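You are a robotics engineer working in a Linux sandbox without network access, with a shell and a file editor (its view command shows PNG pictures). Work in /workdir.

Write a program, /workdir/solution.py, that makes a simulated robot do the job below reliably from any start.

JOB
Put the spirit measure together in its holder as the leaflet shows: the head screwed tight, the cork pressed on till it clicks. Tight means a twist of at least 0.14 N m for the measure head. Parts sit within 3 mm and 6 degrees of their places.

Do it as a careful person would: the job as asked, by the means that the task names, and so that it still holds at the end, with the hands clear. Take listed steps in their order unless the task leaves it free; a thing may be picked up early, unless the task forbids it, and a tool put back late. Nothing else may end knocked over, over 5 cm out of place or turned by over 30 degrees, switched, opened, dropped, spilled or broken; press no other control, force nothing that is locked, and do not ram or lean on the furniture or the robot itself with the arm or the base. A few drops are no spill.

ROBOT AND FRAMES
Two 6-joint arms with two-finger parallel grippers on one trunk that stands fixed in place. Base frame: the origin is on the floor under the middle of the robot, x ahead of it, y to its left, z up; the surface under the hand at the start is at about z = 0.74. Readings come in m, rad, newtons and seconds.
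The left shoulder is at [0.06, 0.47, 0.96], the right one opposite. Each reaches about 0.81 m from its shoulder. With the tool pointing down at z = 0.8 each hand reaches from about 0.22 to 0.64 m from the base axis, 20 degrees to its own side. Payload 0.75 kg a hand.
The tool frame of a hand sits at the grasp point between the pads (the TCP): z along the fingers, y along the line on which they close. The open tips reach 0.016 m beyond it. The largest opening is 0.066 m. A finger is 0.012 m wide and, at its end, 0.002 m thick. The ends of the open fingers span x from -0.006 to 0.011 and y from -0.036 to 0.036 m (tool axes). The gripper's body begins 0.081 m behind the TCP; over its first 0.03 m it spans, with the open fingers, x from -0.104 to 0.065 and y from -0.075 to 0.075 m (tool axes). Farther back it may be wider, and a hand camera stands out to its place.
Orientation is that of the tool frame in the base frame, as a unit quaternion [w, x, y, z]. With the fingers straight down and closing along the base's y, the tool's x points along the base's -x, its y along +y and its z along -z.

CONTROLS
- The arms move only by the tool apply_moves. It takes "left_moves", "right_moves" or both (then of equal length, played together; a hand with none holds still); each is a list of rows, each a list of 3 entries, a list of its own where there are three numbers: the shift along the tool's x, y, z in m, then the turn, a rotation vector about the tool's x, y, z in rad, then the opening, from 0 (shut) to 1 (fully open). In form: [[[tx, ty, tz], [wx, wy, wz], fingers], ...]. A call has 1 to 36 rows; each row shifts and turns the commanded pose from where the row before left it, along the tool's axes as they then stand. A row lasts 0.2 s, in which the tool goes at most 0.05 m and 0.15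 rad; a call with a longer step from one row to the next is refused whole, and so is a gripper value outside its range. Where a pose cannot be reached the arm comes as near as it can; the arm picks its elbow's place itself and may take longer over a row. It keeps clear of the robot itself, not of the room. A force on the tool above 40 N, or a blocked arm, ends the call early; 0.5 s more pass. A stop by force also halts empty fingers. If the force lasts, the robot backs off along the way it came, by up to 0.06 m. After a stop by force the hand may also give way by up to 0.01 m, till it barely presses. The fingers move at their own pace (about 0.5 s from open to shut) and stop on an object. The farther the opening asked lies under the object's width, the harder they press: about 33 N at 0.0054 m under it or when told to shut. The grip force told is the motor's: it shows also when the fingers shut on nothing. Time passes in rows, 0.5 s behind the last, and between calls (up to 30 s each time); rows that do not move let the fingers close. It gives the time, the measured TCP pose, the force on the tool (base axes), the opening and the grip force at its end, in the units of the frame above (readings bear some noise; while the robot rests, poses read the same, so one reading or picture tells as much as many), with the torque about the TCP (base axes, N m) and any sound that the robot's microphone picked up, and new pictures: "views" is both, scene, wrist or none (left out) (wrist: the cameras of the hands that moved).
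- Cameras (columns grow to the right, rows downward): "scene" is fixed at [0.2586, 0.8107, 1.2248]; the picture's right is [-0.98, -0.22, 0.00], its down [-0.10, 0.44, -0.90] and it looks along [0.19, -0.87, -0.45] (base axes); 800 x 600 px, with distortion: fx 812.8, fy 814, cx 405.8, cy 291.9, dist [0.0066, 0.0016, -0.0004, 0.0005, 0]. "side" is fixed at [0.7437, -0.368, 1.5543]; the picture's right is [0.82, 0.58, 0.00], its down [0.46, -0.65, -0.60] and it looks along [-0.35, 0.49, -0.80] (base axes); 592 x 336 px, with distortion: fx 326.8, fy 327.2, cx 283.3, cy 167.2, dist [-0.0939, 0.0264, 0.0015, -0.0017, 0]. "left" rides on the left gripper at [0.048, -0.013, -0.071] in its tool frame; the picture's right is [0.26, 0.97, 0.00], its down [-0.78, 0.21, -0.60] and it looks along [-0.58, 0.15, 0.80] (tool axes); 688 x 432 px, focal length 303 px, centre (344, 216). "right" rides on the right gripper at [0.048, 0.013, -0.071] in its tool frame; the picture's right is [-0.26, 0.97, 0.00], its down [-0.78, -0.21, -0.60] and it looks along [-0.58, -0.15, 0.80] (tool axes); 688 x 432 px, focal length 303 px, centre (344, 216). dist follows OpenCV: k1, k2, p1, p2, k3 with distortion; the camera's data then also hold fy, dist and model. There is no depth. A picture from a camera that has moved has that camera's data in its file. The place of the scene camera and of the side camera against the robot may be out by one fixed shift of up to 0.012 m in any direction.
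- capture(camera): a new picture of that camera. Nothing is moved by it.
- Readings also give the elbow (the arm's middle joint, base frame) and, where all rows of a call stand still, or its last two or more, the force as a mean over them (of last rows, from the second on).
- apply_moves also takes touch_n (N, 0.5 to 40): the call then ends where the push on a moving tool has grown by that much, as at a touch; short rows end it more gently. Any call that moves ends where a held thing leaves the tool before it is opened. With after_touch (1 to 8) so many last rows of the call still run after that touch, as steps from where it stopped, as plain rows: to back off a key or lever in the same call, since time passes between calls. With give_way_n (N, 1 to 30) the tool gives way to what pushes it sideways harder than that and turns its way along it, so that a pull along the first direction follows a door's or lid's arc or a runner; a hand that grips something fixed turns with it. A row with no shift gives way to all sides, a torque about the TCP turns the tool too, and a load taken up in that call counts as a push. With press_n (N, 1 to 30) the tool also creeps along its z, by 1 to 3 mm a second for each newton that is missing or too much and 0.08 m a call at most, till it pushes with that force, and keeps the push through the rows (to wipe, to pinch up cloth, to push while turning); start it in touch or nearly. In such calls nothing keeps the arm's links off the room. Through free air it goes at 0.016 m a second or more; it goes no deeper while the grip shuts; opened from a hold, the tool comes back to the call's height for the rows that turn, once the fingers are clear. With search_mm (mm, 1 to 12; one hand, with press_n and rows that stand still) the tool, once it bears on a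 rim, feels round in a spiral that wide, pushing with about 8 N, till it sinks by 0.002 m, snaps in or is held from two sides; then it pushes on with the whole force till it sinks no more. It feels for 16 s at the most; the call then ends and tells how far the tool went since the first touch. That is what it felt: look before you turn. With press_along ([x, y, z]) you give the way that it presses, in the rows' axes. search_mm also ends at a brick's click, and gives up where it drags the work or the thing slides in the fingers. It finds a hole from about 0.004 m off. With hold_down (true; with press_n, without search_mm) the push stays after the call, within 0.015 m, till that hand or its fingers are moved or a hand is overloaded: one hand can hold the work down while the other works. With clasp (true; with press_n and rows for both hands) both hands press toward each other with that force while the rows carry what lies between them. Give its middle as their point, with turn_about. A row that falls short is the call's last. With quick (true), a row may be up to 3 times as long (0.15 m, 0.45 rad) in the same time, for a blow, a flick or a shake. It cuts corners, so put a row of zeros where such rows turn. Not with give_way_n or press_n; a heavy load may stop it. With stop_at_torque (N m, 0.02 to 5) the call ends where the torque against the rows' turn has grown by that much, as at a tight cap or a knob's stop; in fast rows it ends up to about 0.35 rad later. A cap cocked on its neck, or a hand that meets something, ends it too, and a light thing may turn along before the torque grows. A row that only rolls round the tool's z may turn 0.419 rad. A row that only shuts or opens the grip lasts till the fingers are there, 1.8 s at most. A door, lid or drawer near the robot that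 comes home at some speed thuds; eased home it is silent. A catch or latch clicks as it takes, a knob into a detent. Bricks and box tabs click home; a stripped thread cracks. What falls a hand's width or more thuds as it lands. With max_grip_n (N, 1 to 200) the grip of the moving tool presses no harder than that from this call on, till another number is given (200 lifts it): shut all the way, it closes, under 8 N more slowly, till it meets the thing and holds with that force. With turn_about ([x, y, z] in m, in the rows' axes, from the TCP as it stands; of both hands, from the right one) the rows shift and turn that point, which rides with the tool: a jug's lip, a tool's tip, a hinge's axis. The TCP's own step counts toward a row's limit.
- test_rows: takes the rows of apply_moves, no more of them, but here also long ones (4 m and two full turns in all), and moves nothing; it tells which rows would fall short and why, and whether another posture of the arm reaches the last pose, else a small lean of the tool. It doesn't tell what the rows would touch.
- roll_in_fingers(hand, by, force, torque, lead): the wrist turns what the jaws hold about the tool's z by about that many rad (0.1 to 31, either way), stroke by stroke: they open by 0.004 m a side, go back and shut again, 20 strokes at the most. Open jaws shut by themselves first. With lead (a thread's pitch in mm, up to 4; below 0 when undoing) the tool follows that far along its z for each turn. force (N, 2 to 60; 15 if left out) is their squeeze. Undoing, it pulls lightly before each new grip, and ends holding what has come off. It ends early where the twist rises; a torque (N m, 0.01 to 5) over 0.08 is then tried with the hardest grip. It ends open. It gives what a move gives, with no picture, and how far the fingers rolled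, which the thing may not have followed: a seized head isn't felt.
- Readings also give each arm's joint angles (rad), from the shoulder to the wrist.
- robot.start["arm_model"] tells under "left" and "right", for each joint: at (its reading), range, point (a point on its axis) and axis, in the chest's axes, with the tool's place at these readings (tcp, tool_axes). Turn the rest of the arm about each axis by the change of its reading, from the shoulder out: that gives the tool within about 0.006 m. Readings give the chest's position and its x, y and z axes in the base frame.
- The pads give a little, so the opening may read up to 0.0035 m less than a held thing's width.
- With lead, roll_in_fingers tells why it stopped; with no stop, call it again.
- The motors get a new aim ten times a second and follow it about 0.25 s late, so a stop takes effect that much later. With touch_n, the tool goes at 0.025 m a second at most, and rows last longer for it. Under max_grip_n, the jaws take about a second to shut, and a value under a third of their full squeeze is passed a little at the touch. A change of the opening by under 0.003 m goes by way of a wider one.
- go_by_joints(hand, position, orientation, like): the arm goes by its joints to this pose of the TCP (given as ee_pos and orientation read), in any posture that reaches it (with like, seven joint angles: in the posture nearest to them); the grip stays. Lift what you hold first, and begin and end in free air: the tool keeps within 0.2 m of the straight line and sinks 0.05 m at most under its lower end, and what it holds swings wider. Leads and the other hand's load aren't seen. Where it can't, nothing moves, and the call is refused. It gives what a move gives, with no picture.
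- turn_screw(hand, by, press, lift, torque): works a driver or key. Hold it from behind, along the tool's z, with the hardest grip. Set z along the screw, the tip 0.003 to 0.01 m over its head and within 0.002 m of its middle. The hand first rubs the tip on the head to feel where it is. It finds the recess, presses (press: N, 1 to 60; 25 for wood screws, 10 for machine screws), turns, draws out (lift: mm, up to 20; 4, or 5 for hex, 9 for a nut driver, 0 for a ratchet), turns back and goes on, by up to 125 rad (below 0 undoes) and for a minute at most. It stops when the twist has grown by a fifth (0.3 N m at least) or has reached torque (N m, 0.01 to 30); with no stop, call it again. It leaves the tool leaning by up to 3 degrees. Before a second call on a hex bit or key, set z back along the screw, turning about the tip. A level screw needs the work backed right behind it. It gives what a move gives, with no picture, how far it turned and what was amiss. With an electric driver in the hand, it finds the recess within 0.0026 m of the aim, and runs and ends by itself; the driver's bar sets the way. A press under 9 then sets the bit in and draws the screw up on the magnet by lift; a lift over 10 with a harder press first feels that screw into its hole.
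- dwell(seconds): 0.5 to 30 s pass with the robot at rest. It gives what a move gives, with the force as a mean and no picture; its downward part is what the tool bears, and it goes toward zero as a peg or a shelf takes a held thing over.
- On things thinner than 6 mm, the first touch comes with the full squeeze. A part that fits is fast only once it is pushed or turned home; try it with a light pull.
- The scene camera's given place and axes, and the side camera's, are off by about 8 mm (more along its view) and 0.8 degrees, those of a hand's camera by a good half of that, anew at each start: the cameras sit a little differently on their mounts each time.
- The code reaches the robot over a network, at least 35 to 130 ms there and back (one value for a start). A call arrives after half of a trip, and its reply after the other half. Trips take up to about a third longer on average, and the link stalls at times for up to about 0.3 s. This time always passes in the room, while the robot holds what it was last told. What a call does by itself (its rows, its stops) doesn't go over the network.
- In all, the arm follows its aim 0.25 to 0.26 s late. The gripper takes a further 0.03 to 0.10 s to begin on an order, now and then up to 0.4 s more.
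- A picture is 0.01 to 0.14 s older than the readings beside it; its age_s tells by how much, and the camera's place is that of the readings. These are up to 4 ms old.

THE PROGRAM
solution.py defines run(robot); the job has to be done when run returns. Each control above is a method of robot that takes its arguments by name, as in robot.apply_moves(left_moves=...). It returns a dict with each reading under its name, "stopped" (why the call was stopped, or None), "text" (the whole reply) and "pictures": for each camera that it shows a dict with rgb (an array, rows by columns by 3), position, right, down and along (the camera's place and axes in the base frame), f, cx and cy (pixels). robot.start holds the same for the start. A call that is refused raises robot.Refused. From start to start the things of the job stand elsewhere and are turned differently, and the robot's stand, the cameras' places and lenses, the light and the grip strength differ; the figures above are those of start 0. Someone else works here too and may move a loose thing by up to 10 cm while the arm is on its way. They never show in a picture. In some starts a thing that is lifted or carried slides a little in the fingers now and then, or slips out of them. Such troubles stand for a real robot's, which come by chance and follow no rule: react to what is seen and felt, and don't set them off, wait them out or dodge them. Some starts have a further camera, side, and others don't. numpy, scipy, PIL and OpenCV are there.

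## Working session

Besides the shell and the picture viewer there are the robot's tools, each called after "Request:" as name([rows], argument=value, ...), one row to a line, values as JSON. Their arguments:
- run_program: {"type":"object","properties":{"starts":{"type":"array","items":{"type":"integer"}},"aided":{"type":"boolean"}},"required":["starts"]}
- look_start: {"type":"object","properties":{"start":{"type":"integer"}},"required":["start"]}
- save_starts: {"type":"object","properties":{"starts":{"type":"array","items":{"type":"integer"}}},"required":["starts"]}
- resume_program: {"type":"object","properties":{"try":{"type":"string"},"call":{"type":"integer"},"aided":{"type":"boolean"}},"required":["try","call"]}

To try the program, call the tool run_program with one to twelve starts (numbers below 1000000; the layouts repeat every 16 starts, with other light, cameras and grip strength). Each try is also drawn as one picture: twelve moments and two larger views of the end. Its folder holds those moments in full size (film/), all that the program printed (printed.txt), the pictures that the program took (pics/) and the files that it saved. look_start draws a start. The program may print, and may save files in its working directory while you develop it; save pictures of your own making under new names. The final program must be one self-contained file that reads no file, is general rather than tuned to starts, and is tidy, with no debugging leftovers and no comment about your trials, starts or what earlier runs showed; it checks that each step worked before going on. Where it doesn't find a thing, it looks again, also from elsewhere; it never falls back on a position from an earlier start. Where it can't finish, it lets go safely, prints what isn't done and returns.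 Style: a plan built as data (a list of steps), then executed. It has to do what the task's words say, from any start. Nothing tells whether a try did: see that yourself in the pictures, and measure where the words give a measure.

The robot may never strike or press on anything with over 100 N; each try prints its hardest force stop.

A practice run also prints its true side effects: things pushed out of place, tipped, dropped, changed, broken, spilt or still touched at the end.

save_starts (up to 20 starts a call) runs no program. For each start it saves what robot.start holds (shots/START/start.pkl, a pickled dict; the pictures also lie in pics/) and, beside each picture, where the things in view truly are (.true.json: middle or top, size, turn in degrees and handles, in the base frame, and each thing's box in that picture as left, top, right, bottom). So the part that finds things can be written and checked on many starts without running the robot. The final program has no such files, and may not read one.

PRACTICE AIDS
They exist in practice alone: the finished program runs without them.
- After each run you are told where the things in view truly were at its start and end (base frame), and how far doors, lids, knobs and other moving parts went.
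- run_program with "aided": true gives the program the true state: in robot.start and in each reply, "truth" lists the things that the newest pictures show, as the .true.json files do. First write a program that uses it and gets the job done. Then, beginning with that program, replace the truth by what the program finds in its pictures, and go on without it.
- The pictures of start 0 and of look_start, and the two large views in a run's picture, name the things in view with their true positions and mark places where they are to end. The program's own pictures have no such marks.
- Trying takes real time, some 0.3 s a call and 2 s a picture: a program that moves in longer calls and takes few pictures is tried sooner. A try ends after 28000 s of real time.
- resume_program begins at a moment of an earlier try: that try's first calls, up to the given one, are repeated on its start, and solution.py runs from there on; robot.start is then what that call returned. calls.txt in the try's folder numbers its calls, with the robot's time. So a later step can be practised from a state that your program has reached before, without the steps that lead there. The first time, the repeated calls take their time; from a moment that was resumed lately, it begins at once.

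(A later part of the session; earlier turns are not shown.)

```bash
cd /workdir; cat src/50_cell.py src/60_find.py
```

```text
# ---------------------------------------------------------------- the work cell

PLATFORM_FRONT, PLATFORM_TOP = 0.19, 0.84
TALLEST = 0.1
NEAREST_LEAFLET = 0.6
LEAFLET_NORMAL = unit(np.array([-265.0, 0, 193.0]))
ARM_GAP = 0.045


def standing(x, y, yaw=0.0, height=0.0):
    return pose(about_z(yaw), (x, y, TABLE + height))


class Cell:
    """The two arms, what is known to stand where, and moves that keep clear of it all."""

    def __init__(self, robot):
        self.robot = robot
        self.arms = left, right = [Arm(robot, side) for side in SIDES]
        left.partner, right.partner = right, left
        self.places = {}
        self.built = ["holder"]
        self.surveyed = False
        self.random = np.random.default_rng(0)

    def picture(self, camera, shot=None):
        shot = shot or self.robot.capture(camera=camera)["pictures"][camera]
        picture = Picture(shot)
        for arm in self.arms:
            q = arm.q
            if arm.side == camera:
                picture.arm, q = arm, backward(shifted(picture.pose @ inverse(arm.mount), -arm.shoulder))
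            picture.postures[arm] = q, arm.width
        return picture.update()

    def distance(self, points, ignore=()):
        """How near points come to the furniture and to the things on it."""
        x, _, z = points.T
        nearest = np.maximum(x - PLATFORM_FRONT, z - PLATFORM_TOP).min()
        if "table" not in ignore:
            nearest = min(nearest, z.min() - TABLE - (0 if self.surveyed else TALLEST))
        if not self.surveyed:
            nearest = min(nearest, ((points - (NEAREST_LEAFLET, 0, TABLE)) @ LEAFLET_NORMAL).min())
        for name, frame in self.places.items():
            if name == "leaflet":
                local = apply(inverse(frame), points)
                gaps = np.c_[local @ LEAFLET_NORMAL, np.abs(local[:, 1]) - 0.215, local[:, 2] - 0.27]
                nearest = min(nearest, gaps.max(1).min())
            elif name not in ignore:
                near = points[np.linalg.norm(points - frame[:3, 3], axis=1) < nearest + 0.11]
                if len(near):
                    nearest = min(nearest, SHAPES[name].distance(apply(inverse(frame), near)).min())
        return float(nearest)

    def hand_points(self, arm, tool):
        return apply(tool, hand_cloud(arm.side, round(max(arm.width, arm.jaws) / MM)))

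    def arm_points(self, arm, q):
        tool = arm.tool_at(q)
        points = [self.hand_points(arm, tool), limb_hulls(arm, q)[:, 4:].reshape(-1, 3)]
        return np.vstack(points + ([apply(tool @ arm.held, cloud) for cloud in SHAPES[arm.load].clouds] if arm.load else []))

    def room(self, arm, q, partner):
        """The clearance of a whole arm and its load; `partner` is a tree of the other arm's points."""
        points = self.arm_points(arm, q)
        return min(self.distance(points), partner.query(points, distance_upper_bound=0.15)[0].min() - ARM_GAP)

    def partner_tree(self, arm):
        return cKDTree(self.arm_points(arm.partner, arm.partner.q))

    def home(self, arm):
        sign = np.sign(arm.shoulder[1])
        return arm.joints_for(pose(pointing(-0.3 * sign, 0.3), (0.36, 0.45 * sign, 1.02)))

    def routes(self, arm, goal):
        """Ways to joint angles, each a list of stations, the plain ones first."""
        def raised(q, by):
            return np.clip(arm.joints_for(shifted(arm.tool_at(q), by)), LOWEST, HIGHEST)

        yield [goal]
        for height in (0.04, 0.08, 0.13):
            ends = [raised(q, UP * height) for q in (arm.q, goal)]
            yield from ([ends[1], goal], [ends[0], goal], ends + [goal])
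        for _ in range(60):
            ends = [raised(q, self.random.uniform((-0.05, -0.04, 0), (0.02, 0.04, 0.12))) for q in (arm.q, goal)]
            middle = (ends[0] + ends[1]) / 2
            yield [ends[0], middle + self.random.uniform() * (self.home(arm) - middle), ends[1], goal]

    def path(self, arm, goal):
        """Joint angles along a way that is clear, the more so the farther it is from its ends."""
        partner = self.partner_tree(arm)
        ends = [(arm.tool_at(q)[:3, 3], self.room(arm, q, partner)) for q in (arm.q, goal)]

        def clear(q):
            here = arm.tool_at(q)[:3, 3]
            needed = min([0.03] + [room - 3 * MM + 0.15 * norm(here - end) for end, room in ends])
            return self.room(arm, q, partner) > needed

        for stations in self.routes(arm, goal):
            path = []
            for a, b in zip([arm.q] + stations, stations):
                distance, angle = apart(forward(a), forward(b))
                count = int(max(distance / 0.033, angle / 0.12, np.abs(b - a).max() / 0.12)) + 1
                path += [a + (b - a) * (k + 1) / count for k in range(count)]
            if all(clear((a + b) / 2) and clear(b) for a, b in zip([arm.q] + path, path)):
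                return path
        return None

    def travel(self, arm, goal, jaws=None):
        """Take an arm to joint angles, sending the other one home if it is in the way."""
        arm.jaws = arm.jaws if jaws is None else jaws
        for _ in range(3):
            path = self.room(arm, goal, self.partner_tree(arm)) > 0 and self.path(arm, goal)
            if not path:
                self.park(arm.partner)
                path = self.path(arm, goal)
            if not path:
                raise Trouble(f"the {arm.side} arm finds no clear way")
            if arm.follow(path) and apart(arm.tool, arm.tool_at(goal))[0] < 0.01:
                return
        raise Trouble(f"the {arm.side} arm does not get where it should")

    def park(self, arm):
        if np.abs(arm.q - self.home(arm)).max() > 0.1:
            arm.follow(self.path(arm, self.home(arm)) or [arm.q])

    def viewpoints(self, arm, target, distances, count=150, tilts=(0, 1.0), spread=0.0):
        """Joint angles with room to spare at which the camera has a point in view, clear of the fingers."""
        camera, partner = arm.camera_in_tool(), self.partner_tree(arm)
        for _ in range(count):
            ray = unit(np.array([spread * self.random.uniform(-1, 1), -0.36, 1]))
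            turn = pointing(bearing(target - arm.shoulder) + self.random.uniform(-1.5, 1.5), self.random.uniform(*tilts))
            turn = turn @ about_z(spread * self.random.uniform(-2, 2))
            q = arm.joints_for(pose(turn, target - turn @ apply(camera, ray * self.random.uniform(*distances))))
            if leeway(q) > 0.03 and self.room(arm, q, partner) > 0.03:
                yield q
# ---------------------------------------------------------------- finding things

TINT_AXES = np.array([[1 / 3, 1, -0.5], [1 / 3, 0, 1], [1 / 3, -1, -0.5]])


def sight_of(picture, name, frame, others=None):
    """A thing as a picture should show it, partly hidden by the `others` in front of it."""
    to_camera, eye = inverse(picture.pose), picture.pose[:3, 3]
    ray = unit(frame[:3, 3] - eye)
    near = [(SHAPES[other], to_camera @ place) for other, place in (others or {}).items()
            if other != name and other in RADIUS and norm(place[:3, 3] - eye - ray * (ray @ (place[:3, 3] - eye))) < 0.14]
    return Sight(picture, SHAPES[name], to_camera @ frame, near)


def tint_match(name, frame, shifts, picture):
    """How well the colours at a thing's place suit it, from 0 to 1, for many shifts."""
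    if name not in TINTS:
        return 1.0
    (radius, height), tint, spread = TINTS[name]
    probes = apply(frame, np.array([about_z(k * np.pi / 3) @ (radius, 0, height) for k in range(6)]) * MM)
    colours = sample(picture.image, picture.pixels(apply(inverse(picture.pose), shifts[:, None] + probes)))
    return np.exp(-0.5 * (((np.log(colours + 4) @ TINT_AXES - tint) / spread) ** 2).sum(2)).mean(1)


def scan(name, frame, shifts, pictures, blur, others=None):
    """How well a thing agrees with the pictures at each of many small shifts from a pose."""
    total, count = np.zeros(len(shifts)), 20
    some = frame[:3, 3] + shifts[::len(shifts) // 12 + 1]
    for picture in pictures:
        if name == "leaflet" or picture.shows(apply(inverse(picture.pose), some)).any():
            sight = sight_of(picture, name, frame, others).trace(2.5 * blur, True)
            if len(sight.points):
                agreement, points = sight.match(shifts @ picture.pose[:3, :3], blur)
                weight = min(1, 40 / len(sight.points))
                total += weight * agreement * (0.3 + 0.7 * tint_match(name, frame, shifts, picture))
                count += weight * points
    return total / count


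def peaks(candidates, count, spacing):
    """The best of (score, pose) pairs that lie well apart."""
    best = []
    for score, frame in sorted(candidates, key=lambda pair: -pair[0]):
        if len(best) < count and all(norm(frame[:3, 3] - other[:3, 3]) > spacing for other in best):
            best.append(frame)
    return best


def sweep(name, frames, reach, step, pictures, blur, others=None):
    """The best level shift from each of some poses, as (score, pose) pairs."""
    shifts = lattice(span(reach, step), span(reach, step), [0])
    scores = [scan(name, frame, shifts, pictures, blur, others) for frame in frames]
    return [(score.max(), shifted(frame, shifts[score.argmax()])) for score, frame in zip(scores, frames)]


def refine(name, frame, pictures, sigma, reaches, others=None):
    """Fit a thing's pose, starting from a guess; sigma is along and about its own axes.

    Gives the pose, its information matrix and the tally of its outline.
    """
    x, information, tally = fit(lambda x: [sight_of(p, name, frame @ twist(x), others) for p in pictures], sigma, reaches)
    return frame @ twist(x), information, tally


def ground(places, name, points):
    """How high above the table a thing would stand at some points; not a number where there is no room for it."""
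    heights = np.zeros(len(points))
    for other, place in places.items():
        local = apply(inverse(place), points)
        x, y = np.abs(local[:, :2].T)
        if other == name:
            continue
        if other == "leaflet":
            heights[(local[:, 0] > 0) & (y < 0.21)] = np.nan
        elif other in RADIUS:
            level = points * (1, 1, 0) + UP * middle(other, place)[2]
            heights[SHAPES[other].distance(apply(inverse(place), level)) < min(RADIUS.get(name, 0) - 0.004, 0.008)] = np.nan
        else:
            length, width, _, top = SHAPES[other].solids[0]
            on_peg = (other == "board") & (np.hypot(wrap(x, PEG_SPACING), y) < 0.012) & (x < length)
            heights[(x < length + 0.004) & (y < width + 0.004)] += 0.008 if name in RADIUS else np.nan
            heights[on_peg] += PEG_HEIGHT - top if name == "seal" else np.nan
    return heights


def middle(name, frame):
    return frame[:3, 3] + frame[:3, 2] * HEIGHT.get(name, 0) / 2


def silhouettes(places):
    """Convex pieces that cover the leaflet and the parts."""
    hulls = [apply(frame, cloud) for name, frame in places.items() if name in RADIUS for cloud in SHAPES[name].clouds]
    if "leaflet" in places:
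        for u, v in lattice(np.arange(4), np.arange(-3, 3)):
            hulls.append(apply(places["leaflet"], lattice([u, u + 1], [v, v + 1]) @ [[48.3, 0, 66.3], [0, 70, 0]] * MM))
    return hulls


def freedom(name):
    """How far a fit may shift and turn a thing that stands somewhere."""
    return [0.005] * 3 + [0.01, 0.01, 1e-4 if name in RADIUS and name != "body" else 0.1]


def judge(name, frame, pictures, places):
    """Fit a thing in each picture that shows it well. Gives (picture, pose, information, share) for each."""
    verdicts = []
    for picture in pictures:
        sight = sight_of(picture, name, frame, places).trace()
        whole = len(sight_of(picture, name, frame).trace(everywhere=True).points)
        if len(sight.points) > max(12, whole * (0.55 if name in RADIUS else 0.25)):
            start = sweep(name, [frame], 0.004, 0.001, [picture], 1.5, places)[0][1]
            fitted, information, tally = refine(name, start, [picture], freedom(name), [4, 3, 2, 2], places)
            tint = np.mean(tint_match(name, fitted, np.zeros((1, 3)), picture))
            verdicts.append((picture, fitted, information, share(tally) * min(1, 0.5 + tint)))
    return verdicts


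def upright_rests(name):
    turns = {"leaflet": span(0.36, 0.06), "board": np.arange(15) * np.pi / 15, "body": np.arange(4) * np.pi / 4}
    return [pose(about_z(turn)) for turn in turns.get(name, [0])]


def search(name, rests, centres, pictures, places):
    """The score and the pose of the likeliest place within 0.05 of some centres, for a thing that rests in one of some ways."""
    others = {other: frame for other, frame in places.items() if other != name}
    views = [picture.masked(silhouettes(others)) for picture in pictures]
    step = {"leaflet": 0.007, "board": 0.007, "body": 0.004, "head": 0.004, "seal": 0.004}.get(name, 0.0025)
    found, shifts = [], lattice(span(0.05, step), span(0.05, step), [0])
    for centre in centres:
        shifts[:, 2] = ground(others, name, shifts + (*centre, 0))
        free = shifts[np.isfinite(shifts[:, 2])]
        for rest in rests if len(free) else ():
            frame = standing(*centre) @ rest
            scores = scan(name, frame, free, views, max(2.0, step / 0.002))
            found.append((scores.max(), shifted(frame, free[scores.argmax()])))
    best = []
    for frame in peaks(found, 6, 0.02):
        turns = span(0.8, 0.1) if name == "body" else span(0.12, 0.03) if name not in RADIUS else [0]
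        frames = [pose(about_z(turn) @ frame[:3, :3], frame[:3, 3]) for turn in turns]
        frame = max(sweep(name, frames, 0.008, 0.002, views, 2.0), key=lambda pair: pair[0])[1]
        verdicts = judge(name, frame, pictures, others)
        best.append((sum(verdict[3] for verdict in verdicts) / (len(verdicts) + 0.3), frame))
    return max(best, key=lambda pair: pair[0], default=(0, None))
```

```bash
cd /workdir; cat src/70_calibrate.py src/75_survey.py src/80_plan.py
```

```text
# ---------------------------------------------------------------- calibration on the holder

ERROR_SIGMA = np.array([0.015, 0.015, 0.015, 0.04, 0.04, 0.04] + [0.005] * 3 + [0.008, 0.012, 0.006] + [0.005] * 3 + [0.01] * 3)
VIEW_NOISE = np.array([0.2 * MM] * 3 + [0.002] * 3)
VIEWS_PER_ARM = 6


def holder_guesses(pictures):
    """Where the holder may be, the likeliest place first."""
    tiles = [standing(*spot) for spot in lattice(np.arange(0.3, 0.7, 0.08), span(0.4, 0.08), np.arange(12) * np.pi / 12)]
    found = []
    for picture in pictures:
        for frame in peaks(sweep("holder", tiles, 0.04, 0.004, [picture], 2.0), 4, 0.03):
            frame, _, tally = refine("holder", frame, [picture], [0.01] * 3 + [0.02, 0.02, 0.2], [5, 4, 3, 2])
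            found.append((share(tally), standing(*frame[:2, 3], bearing(frame[:3, 0]))))
    return peaks(found, 5, 0.04)


def see_holder(picture, guess, reach):
    """The holder's pose in a hand camera's frame and its covariance, or None if it doesn't show."""
    turns = [guess @ pose(about_z(turn)) for turn in span(3 * reach, 0.06)]
    frames = [shifted(turned, UP * height) for turned in turns for height in span(reach / 3, 0.006)]
    best = None
    for frame in peaks(sweep("holder", frames, reach, 0.002, [picture], 2.5), 3, 0.002):
        frame, information, tally = refine("holder", frame, [picture], [0.02] * 3 + [0.1] * 3, [6, 5, 4, 3, 2, 2])
        if best is None or share(tally) > best[0]:
            best = share(tally), inverse(picture.pose) @ frame, np.linalg.inv(information) + np.diag(VIEW_NOISE ** 2)
    return best[1:] if best[0] > 0.5 else None


def see_fingers(arm, pictures):
    """How the camera sits on the hand, from the open fingers in its pictures, and the covariance of that."""
    def sights(x):
        return [Sight(picture, FINGER_EDGES[sign], inverse(arm.mount @ twist(x)) @ pose(None, (0, sign * OPENING / 2, 0)))
                for picture in pictures for sign in (-1, 1)]

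    shifts = lattice(span(0.013, 0.0008), span(0.013, 0.0008), span(0.014, 0.002))
    scores = 0
    for sight in sights(np.zeros(6)):
        scores = scores + sight.trace(10).match(shifts, 2.5)[0]
    starts = peaks([(scores[k], pose(None, -shifts[k])) for k in np.argsort(-scores)[:200]], 3, 0.003)
    fits = [fit(sights, ERROR_SIGMA[12:], [6, 4, 3, 2, 2], np.r_[start[:3, 3], 0, 0, 0]) for start in starts]
    x, information, _ = max(fits, key=lambda result: share(result[2]))
    return x, np.linalg.inv(information) * len(pictures)


def mismatch(camera, place, seen):
    off = inverse(camera @ seen) @ place
    return np.r_[off[:3, 3], rotation_vector(off[:3, :3])]


def whitener(covariance):
    return np.linalg.inv(np.linalg.cholesky(covariance))


class Calibration:
    """The errors of both arms, and the places of the things, that best explain all views of them."""

    def __init__(self, cell):
        self.cell, self.views, self.fingers = cell, [], {}
        self.information = np.diag(1 / np.tile(ERROR_SIGMA, 2) ** 2)

    def columns(self, arm):
        first = 18 * self.cell.arms.index(arm)
        return slice(first, first + 18)

    def places(self, x):
        names = dict.fromkeys(view[1] for view in self.views)
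        return {name: pose(about_z(turn) @ self.cell.places[name][:3, :3], self.cell.places[name][:3, 3] + (dx, dy, 0))
                for name, (dx, dy, turn) in zip(names, x[36:].reshape(-1, 3))}

    def residuals(self, x):
        places, rows = self.places(x), [x[:36] / np.tile(ERROR_SIGMA, 2), x[36:]]
        for arm, (mount, covariance) in self.fingers.items():
            rows.append(whitener(covariance) @ (x[self.columns(arm)][12:] - mount))
        cameras = {p: p.arm.camera_at(p.q, x[self.columns(p.arm)]) for p in {view[0] for view in self.views}}
        for picture, name, seen, weight in self.views:
            off = weight @ mismatch(cameras[picture], places[name], seen)
            rows.append(off * np.sqrt(np.log1p(off @ off / 16) / (off @ off / 16 + 1e-12)))
        return np.concatenate(rows)

    def solve(self):
        x = np.r_[self.cell.arms[0].errors, self.cell.arms[1].errors, np.zeros(3 * len({view[1] for view in self.views}))]
        result = least_squares(self.residuals, x, x_scale=0.01, max_nfev=12, ftol=1e-3)
        self.information = result.jac.T @ result.jac
        for arm in self.cell.arms:
            arm.errors = result.x[self.columns(arm)]
        self.cell.places.update(self.places(result.x))

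    def add_landmark(self, name, pictures):
        """Take in the views of a thing that stands on the table; its turn counts for nothing, its size for little."""
        for picture, frame, information, score in judge(name, self.cell.places[name], pictures, self.cell.places):
            if score > 0.4:
                eye = inverse(frame) @ picture.pose[:, 3]
                covariance = np.eye(6)
                covariance[:3, :3] = np.linalg.inv(information)[:3, :3] + np.outer(eye[:3], eye[:3]) * 0.02 ** 2
                covariance[:3, :3] += np.eye(3) * (0.4 * MM) ** 2
                self.views.append((picture, name, inverse(picture.pose) @ frame, whitener(covariance)))

    def next_view(self, arm, plain):
        """The viewpoint that tells the most; a plain one has the holder in the middle of the picture."""
        holder = self.cell.places["holder"]
        doubt = np.linalg.inv(self.information)[self.columns(arm), self.columns(arm)]

        def gain(q):
            seen = inverse(arm.camera_at(q)) @ holder
            slopes = slopes_of(lambda errors: mismatch(arm.camera_at(q, errors), holder, seen), arm.errors)
            slopes = slopes / VIEW_NOISE[:, None] / (seen[2, 3] / 0.2) ** 2
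            return np.linalg.slogdet(np.eye(6) + slopes @ doubt @ slopes.T)[1] - 0.7 * np.abs(q - arm.q).max()

        options = self.cell.viewpoints(arm, holder[:3, 3], (0.19, 0.32), 300, (0, 0.7), 0.1 if plain else 0.4)
        q = max(options, key=gain, default=None)
        if q is None:
            raise Trouble(f"the {arm.side} hand cannot look at the holder")
        return q

    def views_of(self, arm):
        return [view[0] for view in self.views if view[0].arm is arm]

    def add_view(self, arm):
        first = not self.views_of(arm)
        self.cell.travel(arm, self.next_view(arm, first))
        picture = self.cell.picture(arm.side)
        seen = see_holder(picture, self.cell.places["holder"], 0.05 if first else 0.02)
        if seen:
            self.views.append((picture, "holder", seen[0], whitener(seen[1])))
            self.fingers[arm] = see_fingers(arm, [view.masked(robot=False) for view in self.views_of(arm)[-4:]])
            self.solve()
            picture.update()
        return bool(seen)

    def run(self):
        """Find the holder, and look at it from all round with both hands."""
        cell = self.cell
        for arm in cell.arms:
            arm.grip(OPENING)
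        fixed = [cell.picture(name, shot) for name, shot in cell.robot.start["pictures"].items() if name not in SIDES]
        for guess in holder_guesses(fixed):
            cell.places["holder"] = guess
            arm = cell.arms[int(guess[1, 3] < 0)]
            cell.park(arm.partner)
            if any(self.add_view(arm) for _ in range(2)):
                break
        else:
            raise Trouble("the holder is not to be seen")
        for arm in (arm, arm.partner):
            cell.park(arm.partner)
            for _ in range(3 * VIEWS_PER_ARM):
                if len(self.views_of(arm)) < VIEWS_PER_ARM:
                    self.add_view(arm)
            if len(self.views_of(arm)) < VIEWS_PER_ARM:
                raise Trouble(f"the {arm.side} camera does not make out the holder")
# ---------------------------------------------------------------- looking round

SEARCH_ORDER = ("leaflet", "board", "seal", "cork", "head", "plunger", "chamber", "body", "spring")
TILES = lattice(np.arange(0.3, 0.75, 0.1), np.arange(-0.45, 0.5, 0.1))
LEAFLET_TILES = lattice([0.62, 0.72], span(0.3, 0.1))
FOUND = 0.3


def view_quality(picture, camera, spots):
    """How well a camera at some pose, as hampered as in the picture, would show some spots."""
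    seen = apply(inverse(camera), spots)
    shown = picture.shows(seen) & picture.shows(seen + 0.025 * camera[2, :3])
    return shown * np.clip((0.6 - np.linalg.norm(seen, axis=1)) / 0.25, 0, 1)


def look_around(cell, tiles, pictures, most):
    """Take up to so many more pictures with each hand, until all the tiles have been seen well."""
    spots = (tiles[:, None] + lattice([-0.025, 0.025], [-0.025, 0.025])).reshape(-1, 2)
    spots = np.c_[spots, np.full(len(spots), TABLE)]
    coverage = sum((view_quality(picture, picture.pose, spots) for picture in pictures), np.zeros(len(spots)))
    for arm in sorted(cell.arms, key=lambda arm: norm(arm.tool[:2, 3] - tiles.mean(0))):
        own = (spots[:, 1] * np.sign(arm.shoulder[1]) > -0.05) | (len(tiles) < len(TILES))
        for _ in range(most):
            wanted = own * np.clip(2.5 - coverage, 0, None) ** 2
            if wanted.mean() < 0.15:
                break
            cell.park(arm.partner)
            targets = spots[cell.random.choice(len(spots), 12, p=wanted / wanted.sum())]
            options = [q for target in targets for q in cell.viewpoints(arm, target, (0.22, 0.38), 25, (-0.3, 0.7))]
            q = max(options, default=None,
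                    key=lambda q: wanted @ view_quality(arm.view, arm.camera_at(q), spots) / (6 + np.abs(q - arm.q).max()))
            if q is not None:
                cell.travel(arm, q, OPENING)
                pictures = pictures + [cell.picture(arm.side)]
                coverage += view_quality(pictures[-1], pictures[-1].pose, spots)
    return pictures


def survey(cell):
    """Calibrate the arms and find everything on the table."""
    calibration = Calibration(cell)
    calibration.run()
    for arm in cell.arms:
        arm.view = calibration.views_of(arm)[-1]
    pictures = look_around(cell, TILES, [], 5)
    for name in SEARCH_ORDER:
        tiles = LEAFLET_TILES if name == "leaflet" else TILES
        score, frame = search(name, upright_rests(name), tiles, pictures, cell.places)
        log("search", name, score)  #D
        if score > FOUND:
            cell.places[name] = frame
    for name in cell.places:
        if name != "leaflet":
            calibration.add_landmark(name, pictures)
    calibration.solve()
    cell.surveyed = True
    for name in RADIUS:
        if name not in cell.places:
            find_again(cell, name, None)


def rests(name):
    """The ways in which a part can rest on the table, by kind."""
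    lying = {"body": (0.009, 0.3), "spring": (0.0057, 0), "plunger": (0.0058, 0), "chamber": (0.021, 0), "cork": (0.0125, 0)}
    kinds = [upright_rests(name)]
    if name in lying:
        height, lean = lying[name]
        flat = pose(about_y(np.pi / 2 - lean), UP * height) @ pose(None, -UP * HEIGHT[name] / 2 * (lean == 0))
        kinds.append([pose(about_z(turn)) @ flat for turn in np.arange(18) * np.pi / 9])
    return kinds


def find_again(cell, name, near):
    """Look for a part that isn't where it was thought to be: round that place first, then all over the table."""
    cell.places.pop(name, None)
    around = [] if near is None else [near[:2] + lattice(span(0.1, 0.1), span(0.1, 0.1))]
    for tiles in around + [TILES, TILES]:
        cell.surveyed = False
        try:
            pictures = look_around(cell, tiles, [], 3 if len(tiles) < len(TILES) else 5)
        finally:
            cell.surveyed = True
        results = [search(name, kind, tiles, pictures, cell.places) for kind in rests(name)]
        score, frame = max(results, key=lambda pair: pair[0])
        log("find again", name, [r[0] for r in results], None if frame is None else frame[:3, 2:].T)  #D
        if score > FOUND:
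            cell.places[name] = frame
            return
    raise Trouble(f"the {name} is not to be seen")
# ---------------------------------------------------------------- choosing grips

@dataclass(frozen=True)
class Part:
    """How a part is held and put in; in millimetres and newtons, and heights are those of its lower end."""
    name: str
    grip: float      # how far up the part the fingers take it
    depth: float     # how far beyond the TCP they touch it
    width: float     # what the jaws then read
    squeeze: float
    base: str        # what it goes on
    seat: float      # where it ends, above that base
    release: float   # above the seat: where it is let go,
    mouth: float     # where the fit gets close,
    clear: float     # and where it is clear of everything


PAD = 3.0
TILTS = np.arange(0.1, 1.25, 0.125)
HEADINGS = np.arange(36) * np.pi / 18
HOVER = 0.010
BACK_OFF = 0.07


@dataclass
class Choice:
    """An arm, its tool's pose in the part's frame, and the part's turn about its axis where it is put."""
    cost: float
    arm: Arm
    grasp: np.ndarray
    turn: float


def pad_point(part):
    return np.array([PAD, 0, part.depth]) * MM


def grasp_of(part, heading, tilt):
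    turn = pointing(heading, tilt)
    return pose(turn, UP * part.grip * MM - turn @ pad_point(part))


def jaws_for(part):
    return min(OPENING, (part.width + 22) * MM)


def backed(tool, by):
    return shifted(tool, -by * tool[:3, 2])


def strain(cell, arm, part, tool, rise, ignore):
    """The cost of working at a tool pose that is left upward and backward; the finger ends may near what is ignored."""
    poses = [tool, shifted(tool, UP * rise), backed(tool, BACK_OFF)]
    slack = min(leeway(arm.joints_for(one)) for one in poses)
    if slack < 0.02:
        return np.inf
    cloud = hand_cloud(arm.side, round(jaws_for(part) / MM))
    ends = cloud[:, 2] > -0.012
    room = cell.distance(apply(tool, cloud[ends]), ignore) + 0.004
    room = min(room, apply(tool, cloud[ends])[:, 2].min() - TABLE + 0.008)
    for one in (tool, shifted(tool, UP * 0.03), backed(tool, 0.035), backed(tool, BACK_OFF)):
        room = min(room, cell.distance(apply(one, cloud[~ends]), [part.name]))
    if room < 0.006:
        return np.inf
    askew = wrap(bearing(-tool[:3, 0] + tool[:3, 2]) - bearing(tool[:3, 3] - arm.shoulder))
    return np.exp(-slack / 0.1) + 2 * np.exp(-room / 0.008) + 0.05 * askew ** 2


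def choose(cell, part, seat, heights, arms=None):
    """The best way to take a part from where it is to a seat, or None; heights are of release and of clearance."""
    place, best = cell.places[part.name], None
    under = [part.name, "table"] + ["board"] * (part.name == "seal")
    release, rise = shifted(seat, UP * heights[0]), heights[1] - heights[0] + HOVER + 0.005
    keyed = part.name == "body" and heights[1] > 0
    for arm, tilt in [(arm, tilt) for arm in arms or cell.arms for tilt in TILTS]:
        headings = HEADINGS if place[2, 2] > 0.9 else [bearing(place[2, :3]) + np.pi]
        grasps = [grasp_of(part, heading, tilt) for heading in headings]
        taking = np.array([strain(cell, arm, part, place @ grasp, 0.04, under) for grasp in grasps])
        if taking.min() < np.inf:
            putting = np.array([strain(cell, arm, part, release @ grasp_of(part, heading, tilt), rise,
                                       cell.built + [part.name, "table"]) for heading in HEADINGS])
            turns = wrap(HEADINGS - np.array(headings)[:, None])
            costs = taking[:, None] + putting + 0.5 * (tilt - 0.3) ** 2
            if keyed:
                costs[np.abs(wrap(turns, np.pi)) > 0.09] = np.inf
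                turns = np.round(turns / np.pi) * np.pi
            i, j = np.unravel_index(costs.argmin(), costs.shape)
            if costs[i, j] < (best.cost if best else np.inf):
                best = Choice(costs[i, j], arm, grasps[i], turns[i, j])
    return best


def seat_of(cell, part):
    return cell.places[part.base] @ pose(None, UP * part.seat * MM)


def choose_fitting(cell, part):
    return choose(cell, part, seat_of(cell, part), (part.release * MM, part.clear * MM))
```

```bash
cd /workdir; cat src/82_watch.py src/85_actions.py src/95_job.py; cat dev/hooks.py dev/rec.py dev/tail2.py dev/tail5.py
```

```text
# ---------------------------------------------------------------- watching the work

NUDGE = [0.001] * 3 + [0.004] * 3
SWAY = [0.0005, 0.0005, 0.0002, 0.004, 0.004, 0.004]
SHOWN = 0.3


def turned(frame, turn, centre=None):
    """A pose turned by a rotation vector in the room's axes, about a point or else about its own origin."""
    centre = frame[:3, 3] if centre is None else centre
    return pose(rotation(turn) @ frame[:3, :3], centre + rotation(turn) @ (frame[:3, 3] - centre))


def lean_of(frame):
    return float(np.arccos(np.clip(frame[2, 2], -1, 1)))


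def sight_up(cell, arm, name):
    """Correct a loose part's place by a picture from the hand that is about to take it."""
    picture, frame = cell.picture(arm.side), cell.places[name]
    keep("sight_up", cell, name=name, pictures=[picture])  #D
    turns = span(0.15, 0.05) if name == "body" or lean_of(frame) > 0.5 else [0]
    frames = [turned(frame, UP * turn) for turn in turns]

    def fitted(start):
        def moved(x):
            return shifted(turned(start, UP * x[3]), x[:3])

        x, _, tally = fit(lambda x: [sight_of(picture, name, moved(x), cell.places)],
                          [0.002, 0.002, 0.0007, 0.05 if len(turns) > 1 else 1e-4], [5, 4, 3, 2])
        return share(tally) * min(1, 0.5 + np.mean(tint_match(name, moved(x), np.zeros((1, 3)), picture))), moved(x)

    starts = [max(sweep(name, frames, within, 0.001, [picture], 2.0, cell.places), key=lambda pair: pair[0])[1]
              for within in (0, 0.002, 0.005, 0.012)]
    score, place = max(map(fitted, starts), key=lambda pair: pair[0])
    log("  sight", name, round(score, 2), np.round((place - frame)[:3, 3] * 1e3, 1))  #D
    if score < SHOWN:
        raise Lost(name, frame[:3, 3])
    cell.places[name] = place


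def lined_up(picture, anchors, others):
    """The picture, with its camera shifted so that the anchors show where they are known to be."""
    shifts = lattice(span(0.003, 0.0005), span(0.003, 0.0005), [0])
    agreement = np.zeros(len(shifts))
    for name, frame in anchors.items():
        sight = sight_of(picture, name, frame, others).trace()
        agreement += sight.match(shifts, 1.5)[0] if len(sight.points) else 0
    best = shifts[np.argmax(agreement * (1 - 0.1 * (shifts ** 2).sum(1) / 0.003 ** 2))]
    other = copy.copy(picture)
    other.pose = picture.pose @ pose(None, -best)
    return other


def observe(cell, name, guesses, shifts, pictures):
    """The pose of a part at the assembly, starting from the best of some guesses and shifts, and how well it shows.

    The body may have moved in the holder and each camera may be slightly off, so all is fitted together.
    """
    keep("observe", cell, name=name, guesses=guesses, shifts=shifts, pictures=pictures)  #D
    built = {other: cell.places[other] for other in cell.built if other != name}
    anchors = {other: frame for other, frame in built.items() if other in ("holder", "body", "head")}
    solid = {other: frame for other, frame in {**built, name: guesses[0]}.items() if other != "spring"}
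    pictures = [lined_up(picture, anchors, solid) for picture in pictures]
    scores = np.array([scan(name, guess, shifts, pictures, 2.0, solid) for guess in guesses])
    scores *= 1 - 0.1 * (shifts ** 2).sum(1) / (shifts ** 2).sum(1).max()
    scores *= 1 - 0.1 * np.array([[apart(guess, guesses[0])[1]] for guess in guesses])
    i, j = np.unravel_index(scores.argmax(), scores.shape)
    start, centre = shifted(guesses[i], shifts[j]), middle(name, guesses[i])

    def frames(x):
        sway = built.get("body", np.eye(4)) @ twist(x[6:12]) @ inverse(built.get("body", np.eye(4)))
        moved = {other: frame if other == "holder" else sway @ frame for other, frame in built.items()}
        return {**moved, name: shifted(turned(start, start[:3, :3] @ x[3:6], centre), x[:3])}

    def sights(x):
        places, found = frames(x), []
        for picture, nudge in zip(pictures, x[12:].reshape(-1, 7)):
            view = copy.copy(picture)
            view.pose = shifted(turned(picture.pose, nudge[3:6], centre), nudge[:3])
            nearer = shifted(places[name], (centre - view.pose[:3, 3]) * nudge[6])
            hiders = {other: places[other] for other in solid}
            found += [sight_of(view, name, nearer, hiders)] + [sight_of(view, other, places[other], hiders) for other in anchors]
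        return found

    sigma = [0.002] * 3 + [0.03, 0.03, 0.03 if name == "body" else 1e-4] + SWAY + (NUDGE + [0.01]) * len(pictures)
    x, information, tally = fit(sights, sigma, [4, 3, 3, 2, 2])
    keep("overlay", cell, name=name, sights=sights(x))  #D
    places, own = frames(x), tally[::len(anchors) + 1]
    log("  observe", name, "tally", tally.round().astype(int).tolist(), "from guess", np.round((places[name] - guesses[0])[:3, 3] * 1e3, 1),  #D
        "axis", places[name][:2, 2].round(3), "sway", np.round(x[6:9] * 1e3, 1), "sd", np.round(np.sqrt(np.diag(np.linalg.inv(information)))[:3] * 1e3, 2))  #D
    frame = places.pop(name)
    cell.places.update(places)
    return frame, share(own)


def watch(cell, arm, name, frame):
    """Take the other hand to where its camera adds the most to this one's view of a part."""
    observer, target = arm.partner, frame[:3, 3] + frame[:3, 2] * HEIGHT[name] / 4
    across = unit(np.cross(target - arm.camera_at(arm.q)[:3, 3], UP))

    def worth(q):
        view = copy.copy(observer.view)
        view.cover, view.postures = view.cover.copy(), {arm: (arm.q, arm.width), observer: (q, OPENING)}
        sight = sight_of(view.update(), name, frame, {other: cell.places[other] for other in cell.built}).trace()
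        moves = view.pixels(sight.seen + MM * np.cross(across, UP) @ view.pose[:3, :3]) - sight.pixels
        return ((moves * sight.normals).sum(1) ** 2).sum() * (1 + (across @ unit(target - view.pose[:3, 3])) ** 2)

    options = list(cell.viewpoints(observer, target, (0.17, 0.33), 400, (0.3, 1.3)))
    options = sorted(options, key=lambda q: norm(observer.camera_at(q)[:3, 3] - target))[:25]
    if not options:
        raise Trouble(f"the {observer.side} hand cannot watch the {name}")
    cell.travel(observer, max(options, key=worth), OPENING)
    log("  watch", len(options), np.round(observer.camera_at(observer.q)[:3, 3] - target, 2), "own", np.round(arm.camera_at(arm.q)[:3, 3] - target, 2))  #D


def measure_load(cell, arm, slid=0.008, leant=0.3):
    """See how the part sits in the hand, at the assembly; it may have slid and leant that far."""
    pictures = [cell.picture(side) for side in (arm.side, arm.partner.side)]
    tool, name = arm.tool_at(pictures[0].q), arm.load
    pads = apply(tool, pad_point(PARTS[name]))
    guesses = [turned(tool @ arm.held, tool[:3, 1] * lean, pads) for lean in sorted(span(leant, 0.06), key=abs)]
    shifts = lattice(span(slid, 0.001), span(0.002, 0.001), span(slid, 0.001)) @ tool[:3, :3].T
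    frame, score = observe(cell, name, guesses, shifts, pictures)
    if score > SHOWN:
        arm.held = inverse(tool) @ frame
    return score > SHOWN


def measure_seated(cell, part):
    """See how a part that was let go sits in the assembly; gives its pose, or None if it doesn't show there."""
    seat = seat_of(cell, part)
    guess = pose(cell.places[part.name][:3, :3] if part.name == "body" else seat[:3, :3], seat[:3, 3])
    shifts = lattice(span(0.002, 0.001), span(0.002, 0.001), np.arange(-12, part.mouth + 3) * MM)
    frame, score = observe(cell, part.name, [guess], shifts, [cell.picture(side) for side in SIDES])
    return frame if score > SHOWN else None
# ---------------------------------------------------------------- taking and putting

def take(cell, part, choice):
    """Go up to a part along the fingers, grip it and lift it."""
    arm, name, pads = choice.arm, part.name, pad_point(part)
    cell.park(arm.partner)
    cell.travel(arm, arm.joints_for(backed(cell.places[name] @ choice.grasp, BACK_OFF)), jaws_for(part))
    sight_up(cell, arm, name)
    arm.follow([arm.joints_for(backed(cell.places[name] @ choice.grasp, back)) for back in (0.056, 0.042, 0.03)])
    sight_up(cell, arm, name)
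    tool = cell.places[name] @ choice.grasp
    arrived = arm.creep(apply(tool, pads), pads, tool[:3, 2], 0.9 * MM)
    if arrived:
        held = inverse(arm.tool) @ cell.places[name]
        arm.grip(0, part.squeeze)
    log("  grip", name, arrived, arm.width, arm.reply[arm.side + "_grip_force"])  #D
    if not arrived or abs(arm.width - part.width * MM) > 0.003:
        withdraw(arm, part)
        raise Lost(name, cell.places[name][:3, 3])
    arm.load, arm.load_width = name, arm.width
    arm.held = shifted(held, [0, -apply(held, UP * part.grip * MM)[1], 0])
    del cell.places[name]
    arm.slide(arm.tool[:3, 3] + UP * 0.035, TCP)


def withdraw(arm, part):
    """Open the hand and draw it back along the fingers."""
    arm.load = None
    arm.grip(jaws_for(part))
    arm.slide(backed(arm.tool, BACK_OFF)[:3, 3], TCP, 0.012)


def upright_tool(arm, goal):
    """The tool's pose that has the held part at a goal; a round part is turned no more than it takes to stand it up."""
    now = arm.tool @ arm.held
    if arm.load != "body":
        goal = pose(rotation(np.cross(now[:3, 2], goal[:3, 2])) @ now[:3, :3], goal[:3, 3])
    return goal @ inverse(arm.held)


def line_up(cell, arm, part, turn, height):
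    """Hold the part square over its seat, at some height."""
    for _ in range(4):
        if not measure_load(cell, arm):
            raise Trouble(f"the {part.name} is not to be made out in the hand")
        tool = upright_tool(arm, shifted(seat_of(cell, part) @ pose(about_z(turn)), UP * height))
        distance, angle = apart(arm.tool, tool)
        if distance < 0.005 and angle < 0.035:
            return
        arm.follow([arm.joints_for(between(arm.tool, tool, share)) for share in (0.5, 1)])


def lower(cell, arm, part, height):
    """Let the held part straight down to a height over its seat; gives how far it stays above that."""
    goal, end = seat_of(cell, part)[:3, 3] + UP * height, arm.held[:3, 3]
    for beyond in (0, 0.003):
        arm.slide(goal, end, step=0.003, beyond=beyond, free=False)
        miss = apply(arm.tool, end) - goal
        log("  lower", round(height * 1e3, 1), np.round(miss * 1e3, 1), arm.reply[arm.side + "_contact_force"])  #D
        if miss[2] < 1.5 * MM:
            break
    return miss[2]


def insert(cell, part, choice):
    """Carry the held part to the assembly and put it in, down to where it is let go."""
    arm, hover = choice.arm, part.clear * MM + HOVER
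    goal = shifted(seat_of(cell, part) @ pose(about_z(choice.turn)), UP * hover)
    cell.travel(arm, arm.joints_for(goal @ inverse(arm.held)))
    watch(cell, arm, part.name, goal)
    line_up(cell, arm, part, choice.turn, hover)
    for attempt in range(5):
        if attempt or part.clear > part.mouth + 3:
            arm.creep(seat_of(cell, part)[:3, 3] + UP * (part.mouth + 6) * MM, arm.held[:3, 3], -UP, 0.5 * MM)
            measure_load(cell, arm, 0.003, 0.12)
        arm.creep(seat_of(cell, part)[:3, 3] + UP * (part.mouth + 2.5) * MM, arm.held[:3, 3], -UP, 0.3 * MM)
        if lower(cell, arm, part, part.release * MM) < 2.5 * MM:
            return
    raise Trouble(f"the {part.name} does not go in")


def fit_part(cell, part):
    choice = choose_fitting(cell, part)
    if choice is None:
        raise Trouble(f"the {part.name} cannot be reached")
    arm = choice.arm
    log("fit", part.name, arm.side, round(choice.cost, 2), "tilt", round(np.arccos(-choice.grasp[2, 2]), 2), "t", arm.reply["time"])  #D
    take(cell, part, choice)
    insert(cell, part, choice)
    measure_load(cell, arm, 0.003, 0.12)  #D
    cell.places[part.name] = arm.tool @ arm.held
    log("  in", np.round((inverse(seat_of(cell, part)) @ cell.places[part.name])[:3, 3] * 1e3, 1))  #D
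    withdraw(arm, part)
    frame = measure_seated(cell, part)
    log("  seated", None if frame is None else np.round((inverse(seat_of(cell, part)) @ frame)[:3, 3] * 1e3, 1))  #D
    cell.places[part.name] = frame if part.name in ("body", "head") and frame is not None else seat_of(cell, part)
    cell.built.append(part.name)
# ---------------------------------------------------------------- the job

BODY = Part("body", 78, 4, 17.1, 200, "holder", 8, 0, 12, 14)
SPRING = Part("spring", 16.5, 11, 10.5, 8, "body", 46, 42, 48, 48)
PLUNGER = Part("plunger", 38, 9, 10.6, 200, "body", 55, 15, 39, 39)
SEAL = Part("seal", 2.5, 12.5, 41, 4, "body", 46, 15.5, 48, 55)
CHAMBER = Part("chamber", 26, 6, 40.3, 20, "body", 51, 0, 5, 50)
HEAD = Part("head", 16, 6, 49.3, 200, "body", 84, 0, 10, 17)
CORK = Part("cork", 13, 10, 22.5, 200, "head", 27, 0, 24, 24)
PARTS = {part.name: part for part in (BODY, SPRING, PLUNGER, SEAL, CHAMBER, HEAD, CORK)}
# ---- dev hooks (text is appended to the program)
import sys,time,os,pickle,traceback; sys.path.insert(0,'/workdir/dev')
import rec,snap
np.set_printoptions(precision=4,suppress=True,linewidth=250)
_LOG=[None]; _K=[0]
def log(*a):
    if _LOG[0] is None: _LOG[0]=open('log.txt','w')
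    print(*a,file=_LOG[0],flush=True)
def keep(tag,cell,**kw):
    if tag=='overlay': return
    _K[0]+=1; os.makedirs('keep',exist_ok=True)
    snap.dump(dict(kw,cell=cell,n=getattr(cell.robot,'n',0),time=cell.arms[0].reply['time']),f"keep/{_K[0]:03d}_{tag}_{kw.get('name','')}.pkl")
def begin(robot,source=None):
    """a fresh cell, or the checkpoint of an earlier try"""
    t=robot.start['time']; robot=rec.Recorder(robot)
    if t<1: return Cell(robot),0
    D=snap.checkpoint(t,robot.start,globals()); cell=D['cell']; cell.robot=robot
    for a in cell.arms: a.robot=robot; a.read(robot.start)
    return cell,D['step']
def checkpoint(cell,step):
    cell.arms[0].read(cell.robot.dwell(seconds=0.5)); cell.arms[1].read(cell.arms[0].reply); r=cell.arms[0].reply
    keep('check',cell,name=str(step),step=step); log('CHECK step',step,'call',cell.robot.n,'t',r['time'],'cpu',round(time.process_time()))
"""dev only: record every call of a try, replay it offline"""
import pickle, copy, os, time, numpy as np, cv2
def check(kw):
    for k in ('left_moves','right_moves'):
        if k in kw:
            A=np.array([np.r_[r[0],r[1],r[2]] for r in kw[k]],float)
            if not (np.isfinite(A).all() and 1<=len(A)<=36 and np.linalg.norm(A[:,:3],axis=1).max()<=.05 and np.linalg.norm(A[:,3:6],axis=1).max()<=.15 and A[:,6].min()>=0 and A[:,6].max()<=1): raise SystemExit(f'bad rows {A}')
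class Recorder:
    def __init__(s, robot):
        import resource
        try: resource.setrlimit(resource.RLIMIT_CPU,(900,900)); resource.setrlimit(resource.RLIMIT_DATA,(int(2.5e9),)*2)
        except Exception: pass
        s.robot=robot; s.Refused=robot.Refused; s.f=open('rec.pkl','wb'); s.n=0; s.far=0; s.t0=time.time(); s.start=robot.start; s.put('start',{},robot.start)
    def put(s,name,kw,r):
        if isinstance(r,dict):
            r=dict(r)
            if 'pictures' in r: r['pictures']={k:dict(p,rgb=cv2.imencode('.png',p['rgb'],[cv2.IMWRITE_PNG_COMPRESSION,1])[1]) for k,p in r['pictures'].items()}
        pickle.dump((name,kw,r),s.f); s.f.flush()
    def note(s,tag,**kw): s.put('note',kw,tag)
    def __getattr__(s,name):
        def call(**kw):
            s.n+=1; check(kw)
            if s.n>1500 or s.far>12 or time.time()-s.t0>2700 or time.process_time()>700: raise SystemExit('dev limit')
            try: r=getattr(s.robot,name)(**kw)
            except s.Refused as e: s.put(name,kw,'REFUSED '+str(e)); raise
            s.put(name,kw,r); s.far+='out of reach' in r.get('text',''); return r
        return call
def unpack(r):
    if isinstance(r,dict) and 'pictures' in r:
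        r=dict(r); r['pictures']={k:dict(p,rgb=cv2.imdecode(p['rgb'],1)) for k,p in r['pictures'].items()}
    return r
def load(run):
    import glob
    d=run if os.path.isdir(str(run)) else sorted(glob.glob(f'/workdir/runs/{int(run):03d}_*'))[0]
    out=[]
    with open(d+'/rec.pkl','rb') as f:
        while True:
            try: out.append(pickle.load(f))
            except (EOFError,pickle.UnpicklingError): return out
class End(BaseException): pass
class Replay:
    class Refused(Exception): pass
    def __init__(s,run,stop=None):
        s.log=[e for e in load(run) if e[0]!='note']; s.start=unpack(s.log[0][2]); s.n=0; s.stop=stop or len(s.log)
    def note(s,*a,**k): pass
    def __getattr__(s,name):
        def call(**kw):
            s.n+=1
            if s.n>=min(s.stop,len(s.log)): raise End('end of record')
            n,k,r=s.log[s.n]
            if n!=name or k.keys()!=kw.keys() or k.get('camera')!=kw.get('camera'): raise End(f'diverged at {s.n}: {n} {list(k)} / {name} {list(kw)}')
            if isinstance(r,str): raise s.Refused(r)
            return unpack(r)
        return call
def run(robot):
    cell,first=begin(robot)
    steps=[(survey,)]+[(fit_part,p) for p in (BODY,SPRING,PLUNGER,SEAL,CHAMBER,HEAD)]
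    try:
        for k,(f,*a) in enumerate(steps):
            if k<first: continue
            if k>first: checkpoint(cell,k)
            for attempt in range(3):
                try: f(cell,*a); break
                except Lost as e: log('LOST',e.name); find_again(cell,e.name,e.near)
        checkpoint(cell,len(steps))
    except Exception as e: log(traceback.format_exc()); print('FAIL',k,repr(e))
    for c in ('scene',): cell.robot.capture(camera=c)
    print('t',cell.arms[0].reply['time'],'cpu',round(time.process_time()))
def orient(cell,arm,part,turn,height,lean=(0,0,0)):
    for k in range(6):
        if k in (0,2): measure_load(cell,arm)
        tool=upright_tool(arm,shifted(seat_of(cell,part)@pose(about_z(turn)),UP*height))
        tool=turned(tool,np.array(lean,float),apply(tool,arm.held[:3,3])); e=rotation_vector(tool[:3,:3]@arm.tool[:3,:3].T)
        if k>=1 and abs(e[2])<.008 and norm(e[:2])<.025 and apart(tool,arm.tool)[0]<.005: break
        arm.follow([arm.joints_for(between(arm.tool,tool,s)) for s in (.5,1)])
    log('orient',k,np.round(e,3))
def trials(cell,part,plan):
        robot=cell.robot
        for attempt in range(4):
            try: choice=choose_fitting(cell,part); take(cell,part,choice); break
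            except Lost as e: log('LOST',e.name); find_again(cell,e.name,e.near)
        arm=choice.arm; seat=seat_of(cell,part)@pose(about_z(choice.turn)); hover=part.clear*MM+HOVER; goal=shifted(seat,UP*hover); mouth=part.mouth*MM
        cell.travel(arm,arm.joints_for(goal@inverse(arm.held))); watch(cell,arm,part.name,goal)
        log('PART',part.name,arm.side,'tilt',round(np.arccos(-arm.tool[2,2]),2),'width',arm.width,'mouth',part.mouth,'release',part.release)
        def state():
            P=arm.tool@arm.held; return np.r_[(P-seat_of(cell,part))[:3,3]*1e3,P[:2,2]*1e3,arm.reply[arm.side+'_contact_force']]
        R=[]
        for trial,S in enumerate(plan):
            low=unit((arm.tool[:3,2]-arm.tool[:3,0])*[1,1,0])
            orient(cell,arm,part,choice.turn,hover,np.cross(UP,low)*(.08 if S==1 else 0))
            end=arm.held[:3,3]; off=-low*1.6*MM*(S==1); c=seat_of(cell,part)[:3,3]
            if part.clear>part.mouth+4:
                arm.creep(c+off+UP*(mouth+.008),end,-UP,1.2*MM); measure_load(cell,arm,.003,.12); end=arm.held[:3,3]; c=seat_of(cell,part)[:3,3]
            arm.creep(c+off+UP*(mouth+.0035),end,-UP,.8*MM); E=[state()]; t0=arm.reply['time']
            if S<2:
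                lead=(forward(backward(arm.aim)+(BACKLASH[1]-arm.lead[1])*np.eye(6)[1])-arm.reading)[2,3]; top=apply(arm.tool,end)[2]
                for i in range(24):
                    here=apply(arm.tool,end); h=here[2]-c[2]
                    if h<max(mouth-.004,.001): break
                    if S==0: target=c+about_z(i*.8)[:,0]*np.clip(i-6,0,15)*.1*MM
                    else: target=c+off*np.clip(1-(i-4)/3,-1,1)
                    top=max(top-1*MM,c[2]+mouth-(.006 if h>mouth-.002 else .009)); z=arm.reading[2,3]+lead+(top-here[2])
                    arm.send([shifted(arm.aim,np.r_[(target-here)[:2]*.7,z-arm.aim[2,3]])],free=False); E.append(state())
            else:
                r=robot.apply_moves(**{arm.side+'_moves':[[[0,0,0],[0,0,0],0]]*4},press_n=S,search_mm=4,press_along=(-UP@arm.tool[:3,:3]).tolist())
                arm.read(r); arm.aim=forward(arm.q+DROOP); E.append(state()); log('R',r['stopped'],[l for l in r['text'].split('\n') if l and not l.startswith(('left_','right_','chest','time'))])
            ok=measure_load(cell,arm,.006,.24); E.append(state())
            log('TRIAL S',S,'calls',len(E)-2,'t',round(arm.reply['time']-t0),'end',E[-2][:5].round(1),'seen',ok,E[-1][:5].round(1),'w',arm.width); R.append((S,np.array(E)))
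            pickle.dump(R,open(f'R_{part.name}.pkl','wb'))
            if trial>=len(plan)-2 and S>=2 and E[-1][2]<part.mouth-3: break
            here=apply(arm.tool,end)
            for h in np.linspace(here[2],c[2]+hover,int((c[2]+hover-here[2])/.008)+2)[1:]: arm.slide(c*[1,1,0]+UP*h,arm.held[:3,3],.003)
        cell.places[part.name]=arm.tool@arm.held
        withdraw(arm,part); frame=measure_seated(cell,part)
        log("SEATED", None if frame is None else np.round((inverse(seat_of(cell, part)) @ frame)[:3, 3] * 1e3, 1))
        cell.places[part.name] = frame if part.name in ("body", "head") and frame is not None else seat_of(cell, part)
        cell.built.append(part.name)
def run(robot):
    cell,first=begin(robot)
    steps=[(survey,),(trials,BODY,(4,4))]+[(trials,p,(0,0,1,2,2)) for p in (SPRING,PLUNGER,SEAL,CHAMBER)]+[(trials,HEAD,(0,4,4))]
    try:
        for k,(f,*a) in enumerate(steps):
            if k<first: continue
            if k>first: checkpoint(cell,k)
            f(cell,*a)
        checkpoint(cell,len(steps))
    except Exception as e: log(traceback.format_exc()); print('FAIL',repr(e))
```

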